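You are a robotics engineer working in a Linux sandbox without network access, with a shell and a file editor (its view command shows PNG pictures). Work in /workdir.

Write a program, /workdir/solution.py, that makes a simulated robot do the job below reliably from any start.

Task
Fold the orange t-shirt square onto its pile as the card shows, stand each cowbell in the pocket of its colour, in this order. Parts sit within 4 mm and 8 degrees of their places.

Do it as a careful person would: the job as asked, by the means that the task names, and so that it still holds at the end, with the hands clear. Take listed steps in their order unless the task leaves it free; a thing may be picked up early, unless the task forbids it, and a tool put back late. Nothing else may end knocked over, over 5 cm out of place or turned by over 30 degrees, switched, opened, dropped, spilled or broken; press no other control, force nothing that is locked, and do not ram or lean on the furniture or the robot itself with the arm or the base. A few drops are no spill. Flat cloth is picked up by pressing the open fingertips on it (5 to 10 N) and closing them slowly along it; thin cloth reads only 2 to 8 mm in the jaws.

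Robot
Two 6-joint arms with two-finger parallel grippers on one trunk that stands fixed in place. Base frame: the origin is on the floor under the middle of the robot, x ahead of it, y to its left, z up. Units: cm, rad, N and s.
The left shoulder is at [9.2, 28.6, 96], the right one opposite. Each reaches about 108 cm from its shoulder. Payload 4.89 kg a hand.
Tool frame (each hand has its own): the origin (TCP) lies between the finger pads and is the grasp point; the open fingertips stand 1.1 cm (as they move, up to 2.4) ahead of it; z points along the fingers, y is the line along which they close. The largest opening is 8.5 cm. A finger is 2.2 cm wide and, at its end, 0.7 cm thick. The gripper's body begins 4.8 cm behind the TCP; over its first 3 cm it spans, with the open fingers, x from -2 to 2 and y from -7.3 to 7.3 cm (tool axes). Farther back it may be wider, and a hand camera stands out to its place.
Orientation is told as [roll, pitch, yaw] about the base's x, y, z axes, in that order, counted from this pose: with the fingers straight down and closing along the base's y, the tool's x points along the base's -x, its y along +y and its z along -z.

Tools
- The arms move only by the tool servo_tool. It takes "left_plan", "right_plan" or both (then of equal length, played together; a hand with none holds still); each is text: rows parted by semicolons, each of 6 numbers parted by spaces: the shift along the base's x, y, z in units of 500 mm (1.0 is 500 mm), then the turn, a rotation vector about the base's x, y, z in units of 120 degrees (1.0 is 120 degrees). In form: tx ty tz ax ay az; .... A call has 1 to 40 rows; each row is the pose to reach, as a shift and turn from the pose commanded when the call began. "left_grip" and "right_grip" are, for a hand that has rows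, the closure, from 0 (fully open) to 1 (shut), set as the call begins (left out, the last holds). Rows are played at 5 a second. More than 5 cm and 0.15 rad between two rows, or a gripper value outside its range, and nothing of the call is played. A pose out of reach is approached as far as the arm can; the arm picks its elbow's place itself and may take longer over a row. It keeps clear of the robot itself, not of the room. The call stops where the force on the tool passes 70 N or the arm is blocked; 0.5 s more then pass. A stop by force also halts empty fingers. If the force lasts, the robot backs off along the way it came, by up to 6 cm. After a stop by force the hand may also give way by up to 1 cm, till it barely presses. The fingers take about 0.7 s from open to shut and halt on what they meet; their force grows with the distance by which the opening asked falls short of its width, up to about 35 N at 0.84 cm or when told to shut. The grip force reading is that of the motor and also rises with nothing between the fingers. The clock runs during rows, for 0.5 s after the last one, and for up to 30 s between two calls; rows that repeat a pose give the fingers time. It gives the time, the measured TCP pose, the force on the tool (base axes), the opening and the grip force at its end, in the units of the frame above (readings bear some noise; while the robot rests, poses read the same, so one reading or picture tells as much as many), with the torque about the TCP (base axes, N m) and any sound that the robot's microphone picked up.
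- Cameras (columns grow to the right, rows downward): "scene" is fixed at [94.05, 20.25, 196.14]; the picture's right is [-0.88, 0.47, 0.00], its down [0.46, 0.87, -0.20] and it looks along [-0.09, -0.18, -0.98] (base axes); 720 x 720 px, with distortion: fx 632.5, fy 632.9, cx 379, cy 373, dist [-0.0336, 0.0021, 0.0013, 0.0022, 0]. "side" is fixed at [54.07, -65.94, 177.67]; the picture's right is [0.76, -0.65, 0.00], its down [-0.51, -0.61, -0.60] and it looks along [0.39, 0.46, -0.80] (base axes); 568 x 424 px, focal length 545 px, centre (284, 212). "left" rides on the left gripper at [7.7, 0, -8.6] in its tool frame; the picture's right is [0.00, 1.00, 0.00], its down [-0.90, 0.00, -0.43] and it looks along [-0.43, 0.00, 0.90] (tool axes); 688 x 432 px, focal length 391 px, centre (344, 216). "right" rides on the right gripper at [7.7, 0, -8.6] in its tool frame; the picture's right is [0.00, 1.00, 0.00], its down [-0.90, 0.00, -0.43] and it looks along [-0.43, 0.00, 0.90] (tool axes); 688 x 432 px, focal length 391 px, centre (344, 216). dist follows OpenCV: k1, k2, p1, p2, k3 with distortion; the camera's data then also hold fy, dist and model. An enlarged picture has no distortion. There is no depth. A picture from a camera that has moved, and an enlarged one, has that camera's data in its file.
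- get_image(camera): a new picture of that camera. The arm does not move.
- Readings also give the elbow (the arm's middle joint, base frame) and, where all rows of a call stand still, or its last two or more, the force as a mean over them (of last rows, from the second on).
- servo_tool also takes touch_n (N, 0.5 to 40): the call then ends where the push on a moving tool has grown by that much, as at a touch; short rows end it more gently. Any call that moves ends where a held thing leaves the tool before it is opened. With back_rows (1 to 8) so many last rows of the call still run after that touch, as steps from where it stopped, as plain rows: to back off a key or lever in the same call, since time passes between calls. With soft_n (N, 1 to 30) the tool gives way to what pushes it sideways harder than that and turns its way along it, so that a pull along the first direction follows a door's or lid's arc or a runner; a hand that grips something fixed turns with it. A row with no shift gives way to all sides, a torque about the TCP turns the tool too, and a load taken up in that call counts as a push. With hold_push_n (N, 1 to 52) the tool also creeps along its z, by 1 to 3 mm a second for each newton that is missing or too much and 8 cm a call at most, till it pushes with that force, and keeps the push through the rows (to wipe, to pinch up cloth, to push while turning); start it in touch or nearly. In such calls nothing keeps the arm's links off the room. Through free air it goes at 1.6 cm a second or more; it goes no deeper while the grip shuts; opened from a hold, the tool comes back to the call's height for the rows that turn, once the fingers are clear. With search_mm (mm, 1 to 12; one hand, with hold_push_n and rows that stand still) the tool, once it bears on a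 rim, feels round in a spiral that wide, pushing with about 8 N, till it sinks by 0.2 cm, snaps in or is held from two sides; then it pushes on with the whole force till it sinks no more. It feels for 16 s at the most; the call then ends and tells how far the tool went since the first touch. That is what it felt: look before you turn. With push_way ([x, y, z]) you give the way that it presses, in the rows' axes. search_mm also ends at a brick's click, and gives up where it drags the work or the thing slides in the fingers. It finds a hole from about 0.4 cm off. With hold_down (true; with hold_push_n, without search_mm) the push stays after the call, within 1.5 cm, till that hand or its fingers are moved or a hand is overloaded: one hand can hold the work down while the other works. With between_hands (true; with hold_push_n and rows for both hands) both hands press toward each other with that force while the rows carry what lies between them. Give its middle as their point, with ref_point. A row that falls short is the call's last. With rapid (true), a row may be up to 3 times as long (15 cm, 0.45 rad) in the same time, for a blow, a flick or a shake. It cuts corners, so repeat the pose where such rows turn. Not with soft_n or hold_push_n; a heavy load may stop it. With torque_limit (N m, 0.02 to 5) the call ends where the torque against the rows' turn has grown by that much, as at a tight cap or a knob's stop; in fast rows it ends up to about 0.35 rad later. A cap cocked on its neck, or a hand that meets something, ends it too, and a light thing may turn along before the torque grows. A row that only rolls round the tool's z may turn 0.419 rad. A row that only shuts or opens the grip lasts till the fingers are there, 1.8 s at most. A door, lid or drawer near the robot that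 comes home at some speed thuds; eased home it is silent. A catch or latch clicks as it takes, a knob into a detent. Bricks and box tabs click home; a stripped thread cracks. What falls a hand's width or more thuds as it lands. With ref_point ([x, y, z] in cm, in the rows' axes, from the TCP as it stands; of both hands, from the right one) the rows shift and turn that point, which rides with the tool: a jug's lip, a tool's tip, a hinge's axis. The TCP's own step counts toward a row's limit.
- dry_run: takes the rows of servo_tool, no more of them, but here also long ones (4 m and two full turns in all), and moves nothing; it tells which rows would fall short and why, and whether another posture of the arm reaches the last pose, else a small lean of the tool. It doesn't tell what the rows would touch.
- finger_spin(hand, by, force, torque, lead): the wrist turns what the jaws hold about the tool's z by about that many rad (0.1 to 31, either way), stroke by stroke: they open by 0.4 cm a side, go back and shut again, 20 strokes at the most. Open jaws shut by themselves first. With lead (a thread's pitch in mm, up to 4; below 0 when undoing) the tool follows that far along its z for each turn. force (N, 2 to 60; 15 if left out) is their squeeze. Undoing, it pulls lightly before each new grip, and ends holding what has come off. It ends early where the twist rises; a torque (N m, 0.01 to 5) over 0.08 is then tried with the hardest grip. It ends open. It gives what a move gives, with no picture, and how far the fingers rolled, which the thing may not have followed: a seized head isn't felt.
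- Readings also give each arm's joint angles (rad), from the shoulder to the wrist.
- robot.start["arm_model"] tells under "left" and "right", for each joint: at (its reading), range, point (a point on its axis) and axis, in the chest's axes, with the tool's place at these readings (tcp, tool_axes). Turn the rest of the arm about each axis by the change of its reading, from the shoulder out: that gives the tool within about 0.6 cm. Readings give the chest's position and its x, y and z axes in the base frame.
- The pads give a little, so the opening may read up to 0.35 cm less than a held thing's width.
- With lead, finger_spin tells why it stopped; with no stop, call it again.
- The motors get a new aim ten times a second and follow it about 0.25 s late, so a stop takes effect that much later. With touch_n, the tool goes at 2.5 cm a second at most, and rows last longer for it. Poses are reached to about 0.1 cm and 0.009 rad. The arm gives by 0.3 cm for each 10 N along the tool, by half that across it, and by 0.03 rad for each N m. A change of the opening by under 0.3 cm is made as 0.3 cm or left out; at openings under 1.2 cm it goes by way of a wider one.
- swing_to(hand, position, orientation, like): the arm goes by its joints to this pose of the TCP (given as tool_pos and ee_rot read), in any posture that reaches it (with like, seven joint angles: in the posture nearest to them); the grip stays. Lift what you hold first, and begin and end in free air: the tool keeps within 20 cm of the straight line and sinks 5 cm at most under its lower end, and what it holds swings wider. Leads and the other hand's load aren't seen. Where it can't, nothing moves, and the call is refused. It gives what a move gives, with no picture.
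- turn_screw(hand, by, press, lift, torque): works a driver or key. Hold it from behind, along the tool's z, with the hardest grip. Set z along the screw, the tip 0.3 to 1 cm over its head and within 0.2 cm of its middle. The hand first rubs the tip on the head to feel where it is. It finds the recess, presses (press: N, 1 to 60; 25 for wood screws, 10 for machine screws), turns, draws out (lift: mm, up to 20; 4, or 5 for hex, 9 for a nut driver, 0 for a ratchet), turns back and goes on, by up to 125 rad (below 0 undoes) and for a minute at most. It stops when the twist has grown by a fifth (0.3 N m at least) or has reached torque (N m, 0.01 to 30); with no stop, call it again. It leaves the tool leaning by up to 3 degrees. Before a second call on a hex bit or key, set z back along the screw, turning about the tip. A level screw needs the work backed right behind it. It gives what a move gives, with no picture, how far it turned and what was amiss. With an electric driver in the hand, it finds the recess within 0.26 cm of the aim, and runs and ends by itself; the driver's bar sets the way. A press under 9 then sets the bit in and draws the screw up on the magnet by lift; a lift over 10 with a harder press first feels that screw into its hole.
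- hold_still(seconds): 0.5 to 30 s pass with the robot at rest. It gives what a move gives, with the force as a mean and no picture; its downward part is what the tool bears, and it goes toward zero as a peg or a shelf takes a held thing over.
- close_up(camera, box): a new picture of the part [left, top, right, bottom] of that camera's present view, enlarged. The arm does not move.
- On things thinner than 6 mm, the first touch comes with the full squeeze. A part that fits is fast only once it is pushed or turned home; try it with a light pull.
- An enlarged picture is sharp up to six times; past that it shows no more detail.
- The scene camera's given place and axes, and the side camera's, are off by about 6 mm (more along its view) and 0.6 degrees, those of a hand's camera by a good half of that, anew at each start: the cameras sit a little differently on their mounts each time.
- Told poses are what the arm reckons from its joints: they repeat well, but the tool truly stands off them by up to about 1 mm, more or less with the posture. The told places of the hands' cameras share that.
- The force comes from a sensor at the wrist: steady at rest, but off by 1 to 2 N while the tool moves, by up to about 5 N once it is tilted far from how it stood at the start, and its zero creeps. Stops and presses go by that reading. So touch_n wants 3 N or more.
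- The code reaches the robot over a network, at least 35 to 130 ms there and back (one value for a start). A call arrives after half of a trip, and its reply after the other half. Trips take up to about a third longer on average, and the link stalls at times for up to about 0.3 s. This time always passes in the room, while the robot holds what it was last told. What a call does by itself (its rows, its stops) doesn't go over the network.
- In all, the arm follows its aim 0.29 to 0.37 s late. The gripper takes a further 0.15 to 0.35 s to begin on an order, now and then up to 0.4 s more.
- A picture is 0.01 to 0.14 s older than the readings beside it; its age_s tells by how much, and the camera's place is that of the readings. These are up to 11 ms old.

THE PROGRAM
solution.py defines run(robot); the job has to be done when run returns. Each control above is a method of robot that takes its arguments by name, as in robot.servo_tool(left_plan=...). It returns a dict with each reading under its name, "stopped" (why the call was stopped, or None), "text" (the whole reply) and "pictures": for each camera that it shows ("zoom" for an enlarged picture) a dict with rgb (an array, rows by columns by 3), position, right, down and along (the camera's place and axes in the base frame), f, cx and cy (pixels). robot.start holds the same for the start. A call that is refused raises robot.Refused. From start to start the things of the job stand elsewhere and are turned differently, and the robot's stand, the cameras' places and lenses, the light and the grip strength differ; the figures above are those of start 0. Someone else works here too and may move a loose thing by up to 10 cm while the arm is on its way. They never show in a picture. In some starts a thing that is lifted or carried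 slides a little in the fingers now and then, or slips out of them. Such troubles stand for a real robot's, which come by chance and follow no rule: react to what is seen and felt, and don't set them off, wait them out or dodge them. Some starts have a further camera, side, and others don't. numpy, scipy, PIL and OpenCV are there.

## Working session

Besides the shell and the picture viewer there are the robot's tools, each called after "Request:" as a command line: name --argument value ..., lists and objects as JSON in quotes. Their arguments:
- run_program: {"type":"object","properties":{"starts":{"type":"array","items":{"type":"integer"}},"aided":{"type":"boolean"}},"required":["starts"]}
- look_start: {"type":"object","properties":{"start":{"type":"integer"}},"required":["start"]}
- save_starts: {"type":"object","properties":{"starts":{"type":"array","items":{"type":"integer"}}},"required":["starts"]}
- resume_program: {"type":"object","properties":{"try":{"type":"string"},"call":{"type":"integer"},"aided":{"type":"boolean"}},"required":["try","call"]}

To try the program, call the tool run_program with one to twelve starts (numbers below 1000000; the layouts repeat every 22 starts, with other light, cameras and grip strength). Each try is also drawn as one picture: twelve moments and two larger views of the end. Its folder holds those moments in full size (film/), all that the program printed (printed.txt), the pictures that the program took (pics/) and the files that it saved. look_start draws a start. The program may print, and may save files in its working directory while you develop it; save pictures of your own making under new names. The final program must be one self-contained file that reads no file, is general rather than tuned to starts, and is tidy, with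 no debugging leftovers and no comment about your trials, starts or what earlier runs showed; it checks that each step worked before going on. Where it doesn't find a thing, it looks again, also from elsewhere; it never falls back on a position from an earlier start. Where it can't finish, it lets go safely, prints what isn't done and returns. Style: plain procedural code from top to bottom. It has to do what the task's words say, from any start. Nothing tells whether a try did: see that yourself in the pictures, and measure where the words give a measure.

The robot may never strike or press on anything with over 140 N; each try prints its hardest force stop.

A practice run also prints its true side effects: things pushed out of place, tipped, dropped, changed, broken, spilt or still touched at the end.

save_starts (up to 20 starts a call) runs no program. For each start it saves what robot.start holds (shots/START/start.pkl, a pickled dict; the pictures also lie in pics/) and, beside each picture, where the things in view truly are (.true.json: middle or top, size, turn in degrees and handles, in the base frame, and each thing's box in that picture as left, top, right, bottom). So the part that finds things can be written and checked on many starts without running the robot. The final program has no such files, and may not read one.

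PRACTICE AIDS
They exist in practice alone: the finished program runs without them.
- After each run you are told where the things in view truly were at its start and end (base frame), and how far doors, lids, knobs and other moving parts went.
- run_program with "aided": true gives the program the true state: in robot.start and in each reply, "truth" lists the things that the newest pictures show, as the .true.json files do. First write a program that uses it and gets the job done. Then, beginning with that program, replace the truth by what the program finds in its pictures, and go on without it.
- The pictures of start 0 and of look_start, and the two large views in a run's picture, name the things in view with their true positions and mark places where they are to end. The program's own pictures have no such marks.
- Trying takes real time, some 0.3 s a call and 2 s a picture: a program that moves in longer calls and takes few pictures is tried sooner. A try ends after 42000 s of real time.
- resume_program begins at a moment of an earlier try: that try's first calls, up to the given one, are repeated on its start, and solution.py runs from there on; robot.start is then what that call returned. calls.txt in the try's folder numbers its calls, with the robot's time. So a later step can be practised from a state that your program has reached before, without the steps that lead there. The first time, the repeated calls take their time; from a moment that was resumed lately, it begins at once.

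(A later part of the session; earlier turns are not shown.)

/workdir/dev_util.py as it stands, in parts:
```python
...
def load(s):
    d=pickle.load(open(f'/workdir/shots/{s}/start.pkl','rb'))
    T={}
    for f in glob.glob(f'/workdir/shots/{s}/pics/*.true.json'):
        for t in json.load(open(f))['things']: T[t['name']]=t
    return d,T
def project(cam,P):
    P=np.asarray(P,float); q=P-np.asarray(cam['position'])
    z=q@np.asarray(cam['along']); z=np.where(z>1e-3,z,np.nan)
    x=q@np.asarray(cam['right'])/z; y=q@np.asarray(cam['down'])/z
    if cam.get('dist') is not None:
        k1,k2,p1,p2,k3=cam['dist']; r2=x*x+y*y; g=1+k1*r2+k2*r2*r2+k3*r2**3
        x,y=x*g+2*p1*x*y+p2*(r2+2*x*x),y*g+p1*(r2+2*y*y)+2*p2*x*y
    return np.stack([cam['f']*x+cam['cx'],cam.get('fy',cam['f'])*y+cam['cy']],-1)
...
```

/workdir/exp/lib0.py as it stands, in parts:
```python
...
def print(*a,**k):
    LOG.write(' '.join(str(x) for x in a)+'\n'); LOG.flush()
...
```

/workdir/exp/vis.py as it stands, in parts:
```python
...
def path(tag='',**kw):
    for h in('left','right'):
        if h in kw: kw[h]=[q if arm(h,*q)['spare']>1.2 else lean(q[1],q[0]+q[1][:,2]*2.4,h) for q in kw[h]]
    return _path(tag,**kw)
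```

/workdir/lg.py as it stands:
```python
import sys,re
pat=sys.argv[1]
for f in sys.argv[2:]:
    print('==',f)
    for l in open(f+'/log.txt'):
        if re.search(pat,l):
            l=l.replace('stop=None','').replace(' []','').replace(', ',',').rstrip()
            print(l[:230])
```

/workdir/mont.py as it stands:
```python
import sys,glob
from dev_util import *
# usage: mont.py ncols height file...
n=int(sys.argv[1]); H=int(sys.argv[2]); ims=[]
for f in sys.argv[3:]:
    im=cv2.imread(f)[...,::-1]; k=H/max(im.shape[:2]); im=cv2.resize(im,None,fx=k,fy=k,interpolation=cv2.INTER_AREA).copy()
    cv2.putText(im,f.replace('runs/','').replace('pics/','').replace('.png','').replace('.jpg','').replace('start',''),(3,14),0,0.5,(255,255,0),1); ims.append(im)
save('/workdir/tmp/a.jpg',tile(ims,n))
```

```bash
cd /workdir; for d in runs/007_*; do echo $d $(ls $d/pics/*.png | wc -l); done; d=runs/007_start291; python3 mont.py 3 660 $(ls $d/pics/*_left.png | tail -9)
```

```text
runs/007_start269 17
runs/007_start291 55
runs/007_start313 17
runs/007_start335 55
runs/007_start357 46
runs/007_start379 57
runs/007_start401 46
runs/007_start423 55
runs/007_start445 57
runs/007_start467 55
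runs/007_start489 55
runs/007_start511 57
```

View /workdir/tmp/a.jpg

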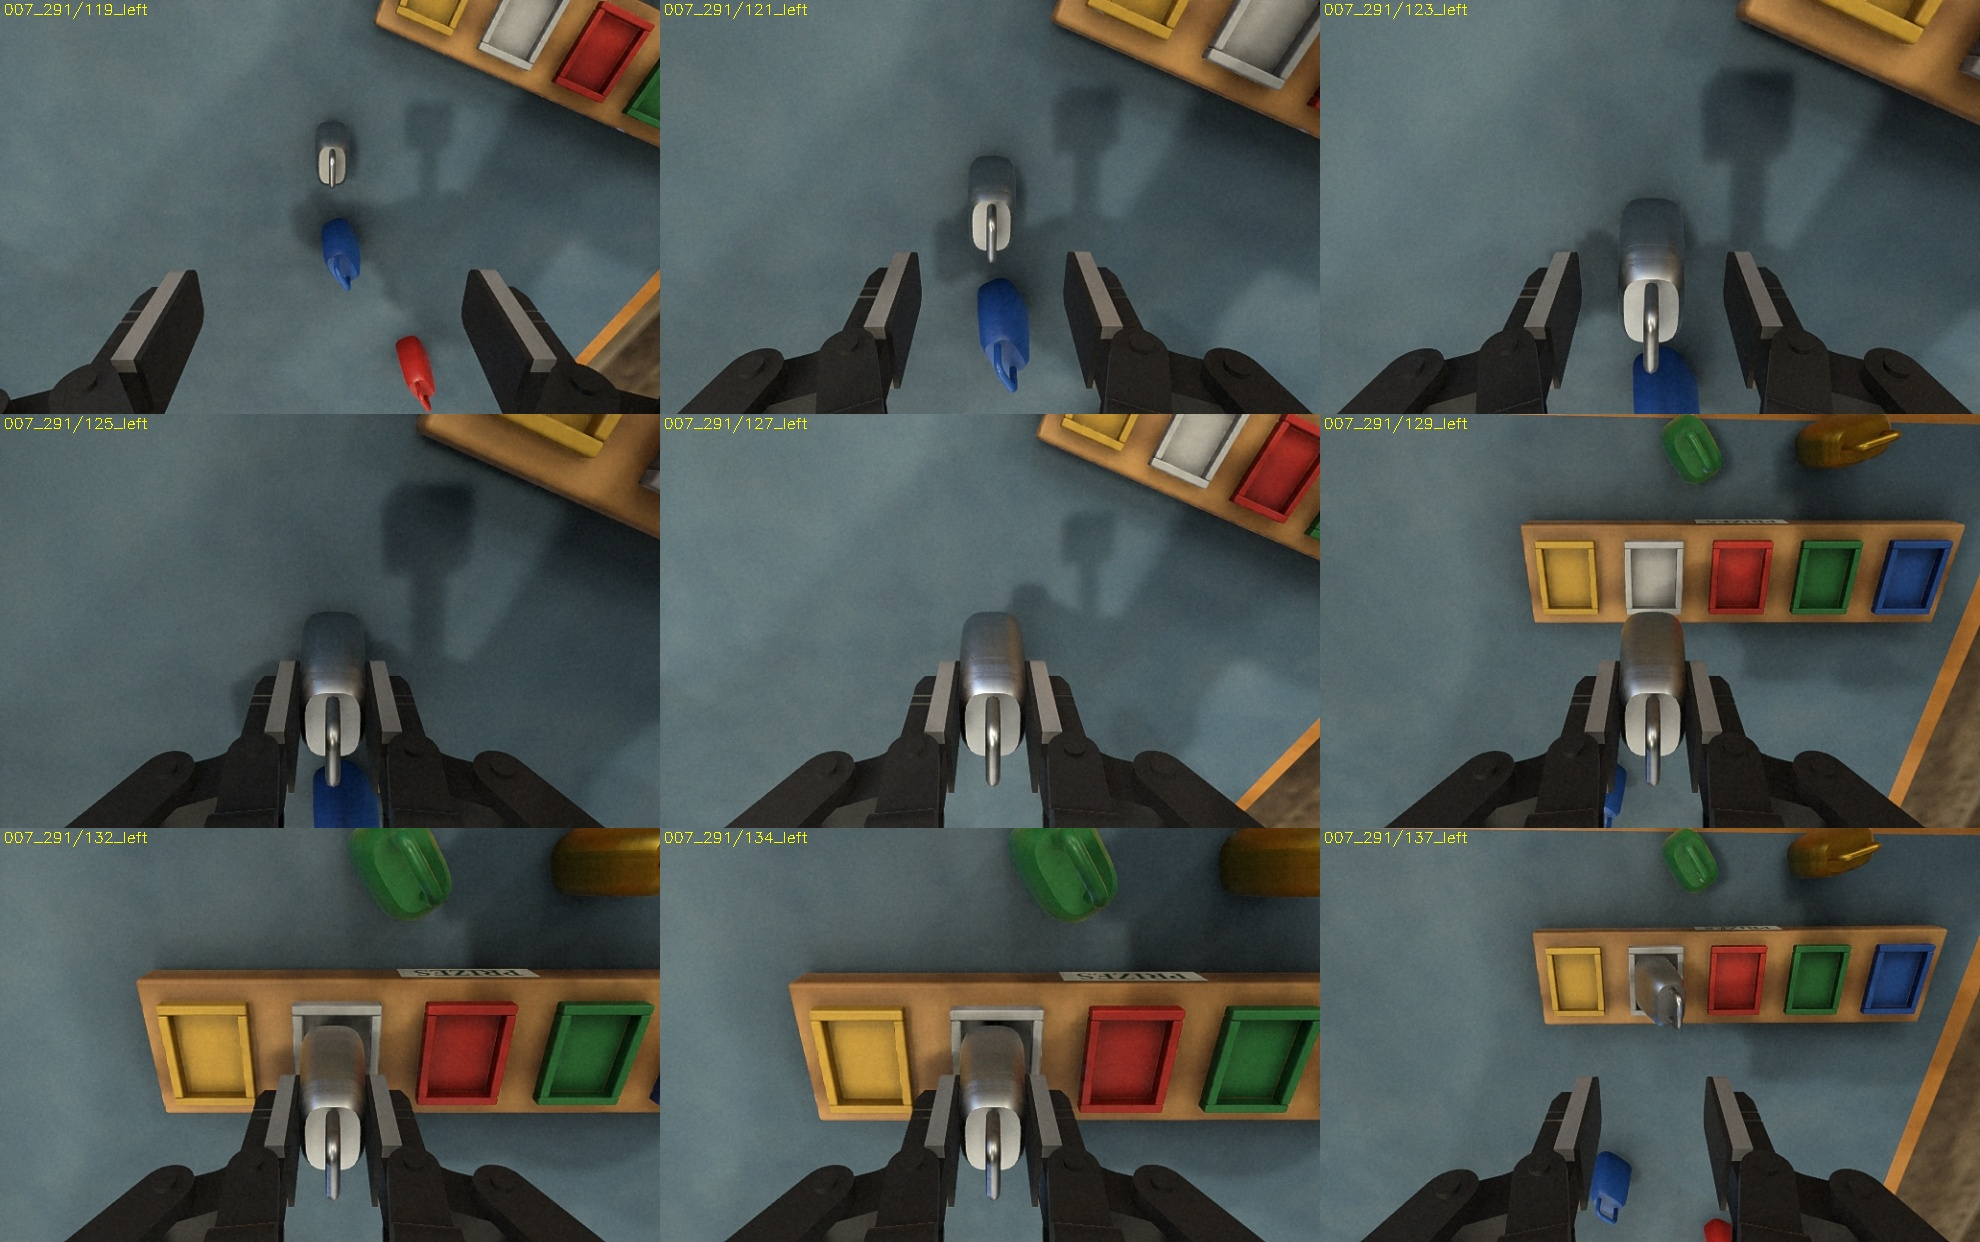

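```bash
cd /workdir; ls runs/011_start797/*.jpg; python3 mont.py 6 320 $(for s in 797 819 841 885 907 973 995 1017; do ls runs/011_start$s/s*fold2.jpg runs/011_start$s/s*fold3.jpg runs/011_start$s/s*turned.jpg runs/011_start$s/s*mid.jpg runs/011_start$s/s*held.jpg runs/011_start$s/s*top.jpg 2>/dev/null; done)
```

```text
runs/011_start797/s01_pile.jpg
runs/011_start797/s02_lay1.jpg
runs/011_start797/s03_fold1.jpg
runs/011_start797/s04_fold2.jpg
runs/011_start797/s05_fold3.jpg
runs/011_start797/s06_turned.jpg
runs/011_start797/s07_mid.jpg
runs/011_start797/s08_held.jpg
runs/011_start797/s09_top.jpg
runs/011_start797/s10_patted.jpg
```

View /workdir/tmp/a.jpg

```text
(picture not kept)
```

```bash
cd /workdir; python3 lg.py '^(over|down|shut|EMPTY|half|near|strip|packet|turned|press|rot|drag|top|pile)' runs/011_start797 runs/011_start907 | cut -c1-200; python3 -c "
from dev_util import *
from scipy.spatial.transform import Rotation as Rot
for s in range(0,40,4):
    d,T=load(s)
    for h in('left','right'):
        c=d['pictures'][h]; R=Rot.from_euler('xyz',d[h+'_ee_rot']).as_matrix()@np.diag([-1,1,-1]); print(s,h,np.round(R.T@(np.array(c['position'])-d[h+'_tool_pos']),2),np.round(R.T@c['along'],3),c['f'],c['cx'],c['cy'],c['rgb'].shape,c.get('dist'))
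    c=d['pictures']['scene']; print('   scene',c['rgb'].shape,c['f'],c.get('dist'),T['prize board']['foot_top_z'])
"
```

```text
== runs/011_start797
pile [ 67.77605438 -37.77662659] 22.255111694335938 18.451539993286133 9.01932144165039
over t=20.6 real=56  l [71.48,6.54,85.4] F[0.2,0.4,0.0] w5.04 g0.2 r [79.79,-12.24,85.46] F[0.6,-1.0,-0.7] w5.04 g0.0
down t=22.4 real=86  l [71.55,6.53,76.49] F[0.7,0.3,5.1] w5.08 g0.2 r [79.83,-12.22,76.61] F[0.4,-1.1,5.4] w5.04 g0.8
shut t=26.8 real=279  l [71.53,6.55,76.83] F[0.6,-1.9,5.4] w0.43 g26.5 r [79.76,-12.27,76.84] F[-0.4,0.3,5.7] w0.28 g26.4
over t=44.2 real=695  l [59.65,10.06,84.98] F[-0.1,0.5,-0.7] w3.51 g0.1 r [82.51,13.67,85.09] F[-0.2,0.1,-0.6] w4.52 g0.0
down t=46.0 real=726  l [59.72,9.94,76.67] F[-0.2,-0.3,11.2] w3.6 g1.8 r [82.63,13.71,76.49] F[-0.3,0.1,5.3] w4.61 g0.3
shut t=48.8 real=822  l [59.69,9.9,76.78] F[0.2,-1.8,13.1] w0.28 g26.9 r [82.68,13.69,76.72] F[0.7,0.5,5.2] w0.2 g26.5
half 20.137795236599516
near [-1.50980572e-02  5.66333609e+01] far [-7.14285714e-02  8.21764881e+01] hem [1.50974026e-02 1.88702303e+01] yc -23.6875 neck 65.0 13.625 sleeve [ 88.87268519 -10.4375    ]
over t=75.3 real=1397  l [79.91,18.74,85.51] F[0.2,0.6,0.1] w3.51 g0.0 r [88.09,-10.39,85.56] F[-0.4,-0.5,0.4] w3.49 g0.1
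down t=77.1 real=1422  l [79.94,18.72,76.59] F[0.4,0.5,1.9] w3.51 g0.1 r [88.09,-10.41,76.55] F[-0.6,-0.4,3.2] w3.51 g0.9
shut t=79.6 real=1523  l [79.93,18.74,76.65] F[-0.8,0.0,4.7] w0.24 g26.6 r [88.07,-10.4,76.65] F[-0.7,-0.2,4.3] w0.24 g27.5
strip [5.08614370e-03 5.65427425e+01] [-6.34615385e-03  7.50648678e+01] L 43.58935148656681 width 18.294601392399123 18.792927828220122
over t=94.6 real=1765  l [72.11,-21.12,85.65] F[-0.3,-0.2,-1.0] w3.79 g0.1 r [57.55,-22.16,85.39] F[0.5,1.3,-0.3] w3.84 g0.2
down t=96.4 real=1790  l [72.14,-21.22,76.73] F[-0.6,0.4,2.4] w3.79 g0.0 r [57.64,-22.18,76.69] F[1.3,1.2,8.1] w3.88 g0.4
shut t=99.0 real=1886  l [72.12,-21.2,76.74] F[-0.4,0.6,1.3] w0.2 g26.7 r [57.61,-22.15,76.7] F[1.0,2.4,7.2] w0.2 g26.1
packet [65.875  8.5  ] 0.0 20.125 22.375
press t=124.1 real=2320  l [59.32,14.04,77.63] F[-0.3,0.6,0.5] w0.0 g21.2 r [72.45,3.06,78.06] F[-0.5,-2.1,0.2] w0.0 g21.8
press z [59.70664599 13.73230451 75.28141993] [72.05608377  3.383502   75.7147545 ]
rot t=127.5 real=2471  l [72.58,9.83,77.2] F[-0.4,1.5,3.8] w0.0 g21.5 r [63.49,-4.83,77.19] F[3.6,-0.4,9.3] w0.0 g21.6
turned [69.29086304  2.60817432] 11.309932708740234 22.675928115844727 20.15093421936035 want [68.   2.5] 9.01932144165039
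over t=140.6 real=2558  l [52.04,29.99,99.93] F[0.0,-0.2,-0.2] w8.48 g0.0 r [70.76,-5.29,85.03] F[0.2,0.4,0.4] w5.52 g0.0
down t=142.4 real=2586  l [52.01,29.98,99.95] F[0.0,-0.6,0.4] w8.48 g0.1 r [70.82,-5.18,76.46] F[-2.3,2.6,12.5] w5.73 g4.4
shut t=144.7 real=2682  l [52.01,29.98,99.95] F[-0.1,-0.5,0.3] w8.48 g0.1 r [70.96,-5.2,77.04] F[-0.1,1.6,14.8] w0.56 g27.1
drag t=148.9 real=2877  l [52.03,29.99,99.93] F[-0.1,-0.2,0.2] w8.48 g0.0 r [66.54,-30.53,86.72] F[0.4,-4.2,-0.8] w0.48 g26.9
drag t=152.1 real=3011  l [52.02,30.0,99.93] F[0.0,0.0,0.1] w8.48 g0.1 r [69.11,-46.67,80.87] F[0.3,-2.8,0.7] w0.48 g27.0
top (array([ 67.89277649,-39.18481827]),6.188615322113037,22.172739028930664,23.515769958496094)
== runs/011_start907
pile [ 67.40003204 -37.30133057] 22.065601348876953 18.333860397338867 8.343891143798828
over t=20.3 real=54  l [71.51,6.55,85.39] F[0.8,0.4,0.1] w5.0 g0.1 r [79.73,-12.27,85.34] F[0.2,0.5,0.0] w5.0 g0.1
down t=22.2 real=83  l [71.55,6.53,76.41] F[1.0,0.3,4.3] w5.03 g0.4 r [79.82,-12.29,76.66] F[0.0,-1.2,7.5] w5.07 g1.6
shut t=25.9 real=238  l [71.51,6.65,76.74] F[0.8,-1.1,4.5] w0.48 g13.4 r [79.75,-12.2,76.89] F[-0.3,1.1,7.6] w0.33 g20.5
over t=43.7 real=658  l [59.67,9.45,84.89] F[-0.6,1.8,0.4] w3.48 g0.2 r [82.4,13.47,85.08] F[0.5,0.4,0.0] w4.48 g0.0
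down t=45.7 real=693  l [59.7,9.39,76.61] F[0.2,2.0,11.2] w3.51 g1.0 r [82.5,13.53,76.54] F[-0.8,-0.4,6.6] w4.55 g1.1
shut t=48.2 real=782  l [59.66,9.32,76.69] F[-1.0,-1.0,13.3] w0.3 g20.2 r [82.55,13.5,76.77] F[-0.1,-1.0,8.0] w0.15 g21.2
half 20.59142791681313
near [-1.92179144e-03  5.66592946e+01] far [-0.28033088 81.65722656] hem [-0.23660714 36.46258503] yc -21.9375 neck 65.125 12.625 sleeve [88.39583333 -7.44345238]
over t=75.3 real=1366  l [74.46,17.37,85.56] F[0.1,-0.1,0.3] w3.51 g0.0 r [87.62,-7.52,85.6] F[-0.1,0.1,-0.7] w3.48 g0.0
down t=77.1 real=1389  l [74.47,17.37,76.53] F[-0.2,-0.1,1.1] w3.51 g0.4 r [87.64,-7.54,76.62] F[0.8,-0.2,3.5] w3.48 g0.8
shut t=79.6 real=1485  l [74.46,17.37,76.59] F[0.3,0.2,2.1] w0.22 g20.4 r [87.62,-7.51,76.74] F[-0.7,-0.1,3.6] w0.3 g20.7
strip [2.86840176e-02 5.63568262e+01] [6.42307692e-02 7.44820433e+01] L 41.954263820245515 width 18.845634688690353 17.354296892623516
over t=94.8 real=1787  l [71.24,-19.83,85.7] F[-0.4,0.9,0.7] w3.85 g0.0 r [55.75,-19.48,85.36] F[0.4,-0.2,1.0] w3.85 g0.0
down t=96.7 real=1813  l [71.28,-19.8,76.68] F[-0.8,0.8,0.7] w3.85 g0.0 r [55.69,-19.48,76.72] F[-0.1,-1.5,12.0] w3.89 g0.8
shut t=99.2 real=1912  l [71.27,-19.81,76.81] F[-0.2,1.2,3.1] w0.3 g21.0 r [55.64,-19.59,76.59] F[-1.6,-2.5,8.8] w0.0 g16.9
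packet [66.41874695 10.81875038] 8.130102157592773 21.743532180786133 22.715805053710938
over t=121.7 real=2266  l [55.98,42.0,100.05] F[-0.1,0.3,-0.3] w8.47 g0.0 r [75.27,11.96,85.7] F[-0.3,-0.3,-0.9] w5.51 g0.0
down t=123.7 real=2313  l [55.97,41.97,100.07] F[-0.2,-0.2,-0.1] w8.47 g0.1 r [75.25,12.02,76.88] F[-0.2,-0.1,6.2] w5.55 g0.8
shut t=126.2 real=2444  l [55.96,41.97,100.07] F[-0.2,-0.1,-0.1] w8.47 g0.1 r [75.28,12.03,77.33] F[-1.9,1.5,7.8] w0.55 g20.5
drag t=140.4 real=3028  l [55.98,41.97,100.06] F[-0.2,-0.2,0.3] w8.47 g0.1 r [68.73,-46.23,81.33] F[0.6,0.3,0.2] w0.48 g21.3
top (array([ 66.51411438,-34.20163727]),8.56914234161377,21.129613876342773,25.709758758544922)
0 left [ 7.75  0.07 -8.78] [-0.43  -0.001  0.903] 391.1 344.0 216.0 (432, 688, 3) None
0 right [ 7.72 -0.11 -8.58] [-0.431 -0.     0.902] 391.1 344.0 216.0 (432, 688, 3) None
   scene (720, 720, 3) 632.5 [-0.0336  0.0021  0.0013  0.0022  0.    ] [74.0, 76.4]
4 left [ 7.63 -0.03 -8.77] [-0.43  -0.     0.903] 391.1 344.0 216.0 (432, 688, 3) None
4 right [ 7.64  0.1  -8.57] [-0.429  0.001  0.904] 391.1 344.0 216.0 (432, 688, 3) None
   scene (720, 720, 3) 526.1 [-0.0336  0.0021  0.0013  0.0022  0.    ] [74.0, 76.4]
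8 left [ 7.64  0.06 -8.78] [-0.429  0.002  0.904] 391.1 344.0 216.0 (432, 688, 3) None
8 right [ 7.76  0.08 -8.62] [-0.429  0.001  0.903] 391.1 344.0 216.0 (432, 688, 3) None
   scene (720, 720, 3) 633.4 [-0.0336  0.0021  0.0013  0.0022  0.    ] [74.0, 76.4]
12 left [ 7.71 -0.02 -8.76] [-0.431  0.001  0.902] 391.1 344.0 216.0 (432, 688, 3) None
12 right [ 7.6  -0.07 -8.62] [-0.43   0.     0.903] 391.1 344.0 216.0 (432, 688, 3) None
   scene (720, 720, 3) 557.4 [-0.0336  0.0021  0.0013  0.0022  0.    ] [74.0, 76.4]
16 left [ 7.7   0.1  -8.75] [-0.431 -0.002  0.902] 391.1 344.0 216.0 (432, 688, 3) None
16 right [ 7.78 -0.03 -8.58] [-0.431 -0.001  0.902] 391.1 344.0 216.0 (432, 688, 3) None
   scene (720, 720, 3) 587.4 [-0.0336  0.0021  0.0013  0.0022  0.    ] [74.0, 76.4]
20 left [ 7.65  0.06 -8.76] [-0.43  -0.001  0.903] 391.1 344.0 216.0 (432, 688, 3) None
20 right [ 7.81  0.02 -8.58] [-0.43  -0.002  0.903] 391.1 344.0 216.0 (432, 688, 3) None
   scene (720, 720, 3) 788.2 [-0.0336  0.0021  0.0013  0.0022  0.    ] [74.0, 76.4]
24 left [ 7.69  0.08 -8.73] [-0.429 -0.002  0.903] 391.1 344.0 216.0 (432, 688, 3) None
24 right [ 7.75 -0.06 -8.62] [-0.429 -0.002  0.903] 391.1 344.0 216.0 (432, 688, 3) None
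   scene (720, 720, 3) 594.5 [-0.0336  0.0021  0.0013  0.0022  0.    ] [74.0, 76.4]
28 left [ 7.66  0.   -8.72] [-0.431  0.     0.902] 391.1 344.0 216.0 (432, 688, 3) None
28 right [ 7.76  0.04 -8.61] [-0.431 -0.001  0.902] 391.1 344.0 216.0 (432, 688, 3) None
   scene (720, 720, 3) 704.3 [-0.0336  0.0021  0.0013  0.0022  0.    ] [74.0, 76.4]
32 left [ 7.75  0.04 -8.79] [-0.43   0.001  0.903] 391.1 344.0 216.0 (432, 688, 3) None
32 right [ 7.66 -0.13 -8.57] [-0.431  0.002  0.903] 391.1 344.0 216.0 (432, 688, 3) None
   scene (720, 720, 3) 609.5 [-0.0336  0.0021  0.0013  0.0022  0.    ] [74.0, 76.4]
36 left [ 7.76 -0.07 -8.79] [-0.43  -0.001  0.903] 391.1 344.0 216.0 (432, 688, 3) None
36 right [ 7.58 -0.06 -8.6 ] [-0.429 -0.     0.903] 391.1 344.0 216.0 (432, 688, 3) None
   scene (720, 720, 3) 742.2 [-0.0336  0.0021  0.0013  0.0022  0.    ] [74.0, 76.4]
```

```bash
mkdir -p /workdir/src && cd /workdir && cat > tmp/col.py <<'E'
import sys; sys.path.insert(0,'/workdir')
from dev_util import *
# colour statistics of table, cloth, board, floor in the scene and wrist pictures
rows=[]
for s in range(40):
    d,T=load(s)
    for c in ('scene','left','right'):
        cam=d['pictures'][c]; f=cv2.GaussianBlur(cam['rgb'],(0,0),1.2).astype(float)+2
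        L=np.log(f); a=L[...,0]-L[...,1]; b=L[...,2]-L[...,1]
        k=b-a; ok=f.mean(2)>45
        t=ok&(k>np.percentile(k[ok],88))&(k<np.percentile(k[ok],97))
        def at(P):
            u=project(cam,P)
            if not(0<u[0]<f.shape[1]-1 and 0<u[1]<f.shape[0]-1): return (np.nan,)*2
            return a[int(u[1]),int(u[0])]-np.median(a[t]),b[int(u[1]),int(u[0])]-np.median(b[t])
        out='%2d %-5s table %s a %.2f b %.2f |'%(s,c,np.median(f[t],0).astype(int),np.median(a[t]),np.median(b[t]))
        for n in('orange t-shirt','gold cowbell','red cowbell','green cowbell','blue cowbell'):
            if n in T: out+=' %s %5.2f %5.2f'%(n[:3],*at(T[n]['centre']))
        if c=='scene' and s%2==0 or c=='left' and s%3==0: print(out)
E
python3 tmp/col.py
```

```text
 0 scene table [115 130 126] a -0.12 b -0.03 | ora  0.69 -0.59 gol  0.21 -0.32 red  1.16 -0.27 gre -0.46 -0.70 blu -0.31  0.44
 0 left  table [122 140 137] a -0.13 b -0.02 | ora   nan   nan gol  0.46 -1.56 red  1.69 -0.53 gre -0.32 -0.56 blu -0.35  0.43
 2 scene table [102 122 117] a -0.18 b -0.04 | ora  0.80 -0.72 gol  0.44 -1.29 red  1.38 -0.27 gre -0.64 -0.79 blu -0.39  0.50
 3 left  table [ 98 113 111] a -0.14 b -0.01 | ora  0.21 -0.20 gol  0.36 -1.16 red  0.28 -0.27 gre -0.50 -0.68 blu -0.33  0.58
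 4 scene table [106 123 126] a -0.15 b 0.02 | ora  0.86 -0.76 gol  0.57 -1.37 red  1.54 -0.28 gre -0.70 -0.70 blu -0.54  0.49
 6 scene table [ 95 110 109] a -0.14 b 0.00 | ora  0.90 -0.69 gol  0.41 -0.94 red  0.98 -0.21 gre -0.80 -0.74 blu -0.17  0.30
 6 left  table [ 94 113 115] a -0.18 b 0.03 | ora   nan   nan gol  0.47 -1.40 red  0.30 -0.27 gre -0.43 -0.65 blu -0.41  0.54
 8 scene table [ 86 102 100] a -0.16 b -0.02 | ora  0.75 -0.53 gol  0.36 -0.71 red  1.23 -0.21 gre -0.11 -0.13 blu  0.46 -0.26
 9 left  table [ 94 112 117] a -0.17 b 0.04 | ora   nan   nan gol  0.67 -1.59 red  1.63 -0.36 gre -0.84 -0.84 blu  0.34 -0.24
10 scene table [104 120 118] a -0.14 b -0.02 | ora  0.85 -0.62 gol  0.47 -1.37 red  1.41 -0.28 gre -0.57 -0.71 blu -0.32  0.47
12 scene table [102 117 115] a -0.14 b -0.02 | ora  0.51 -0.41 gol  0.43 -1.24 red  1.10 -0.24 gre -0.70 -0.75 blu -0.55  0.53
12 left  table [ 91 110 110] a -0.19 b 0.01 | ora   nan   nan gol  0.45 -1.41 red   nan   nan gre -0.45 -0.64 blu -0.22  0.42
14 scene table [ 99 115 112] a -0.14 b -0.02 | ora  0.83 -0.73 gol  0.50 -1.36 red  0.90 -0.12 gre -0.68 -0.74 blu -0.23  0.39
15 left  table [160 185 180] a -0.14 b -0.03 | ora   nan   nan gol  0.29 -1.23 red   nan   nan gre -0.77 -0.78 blu -0.11  0.34
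16 scene table [115 137 135] a -0.18 b -0.01 | ora  0.78 -0.71 gol  0.26 -0.51 red  1.02 -0.15 gre -0.57 -0.69 blu -0.25  0.34
18 scene table [107 125 121] a -0.16 b -0.03 | ora  0.85 -0.76 gol  0.35 -1.05 red  1.47 -0.23 gre -0.79 -0.76 blu -0.52  0.50
18 left  table [ 97 115 114] a -0.17 b 0.00 | ora   nan   nan gol  0.51 -1.41 red  1.75 -0.37 gre -0.62 -0.73 blu -0.16  0.38
20 scene table [111 128 130] a -0.14 b 0.02 | ora  0.76 -0.73 gol  0.45 -1.45 red  1.25 -0.23 gre -0.64 -0.76 blu -0.29  0.42
21 left  table [ 96 114 115] a -0.17 b 0.01 | ora   nan   nan gol  0.56 -1.82 red  1.26 -0.30 gre -0.46 -0.70 blu -0.68  0.57
22 scene table [ 97 118 115] a -0.20 b -0.03 | ora  0.80 -0.75 gol  0.38 -0.57 red  1.54 -0.25 gre -0.70 -0.71 blu -0.70  0.60
24 scene table [85 98 93] a -0.15 b -0.06 | ora  0.78 -0.69 gol  0.51 -1.65 red  1.73 -0.33 gre -0.73 -0.90 blu -0.51  0.55
24 left  table [76 90 90] a -0.18 b -0.01 | ora   nan   nan gol  0.28 -0.23 red  1.33 -0.26 gre -0.46 -0.74 blu -0.33  0.48
26 scene table [102 123 125] a -0.19 b 0.01 | ora  0.80 -0.75 gol  0.42 -1.04 red  1.47 -0.34 gre -0.39 -0.61 blu -0.17  0.37
27 left  table [116 131 133] a -0.13 b 0.02 | ora   nan   nan gol  0.37 -1.15 red   nan   nan gre -0.09 -0.39 blu  0.20 -0.07
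28 scene table [133 161 164] a -0.20 b 0.02 | ora  0.65 -0.55 gol  0.46 -1.25 red  1.29 -0.23 gre -0.48 -0.60 blu -0.30  0.42
30 scene table [ 94 117 127] a -0.22 b 0.08 | ora  0.85 -0.72 gol  0.03 -0.01 red  0.02 -0.00 gre -0.08 -0.08 blu -0.01  0.04
30 left  table [ 85 105 117] a -0.21 b 0.10 | ora   nan   nan gol  0.46 -1.36 red  1.68 -0.26 gre -0.38 -0.59 blu -0.47  0.51
32 scene table [ 89 111 115] a -0.21 b 0.04 | ora  0.81 -0.79 gol  0.37 -0.82 red  1.10 -0.17 gre -0.44 -0.49 blu -0.16  0.24
33 left  table [103 125 123] a -0.19 b -0.01 | ora   nan   nan gol  0.49 -1.38 red  1.62 -0.31 gre -0.51 -0.73 blu -0.42  0.57
34 scene table [118 142 139] a -0.18 b -0.01 | ora  0.82 -0.74 gol  0.46 -1.23 red  1.12 -0.25 gre -0.46 -0.73 blu -0.46  0.46
36 scene table [ 97 122 139] a -0.23 b 0.13 | ora  0.85 -0.53 gol  0.22 -0.46 red  1.58 -0.15 gre -0.39 -0.36 blu -0.54  0.52
36 left  table [ 80 101 112] a -0.24 b 0.10 | ora  0.24 -0.18 gol  0.55 -1.52 red  1.44 -0.27 gre   nan   nan blu -0.43  0.53
38 scene table [114 136 141] a -0.18 b 0.04 | ora  0.69 -0.52 gol  0.02 -0.03 red  0.04 -0.01 gre -0.04 -0.00 blu -0.03  0.02
39 left  table [107 126 121] a -0.17 b -0.04 | ora   nan   nan gol   nan   nan red   nan   nan gre -0.44 -0.62 blu   nan   nan
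```

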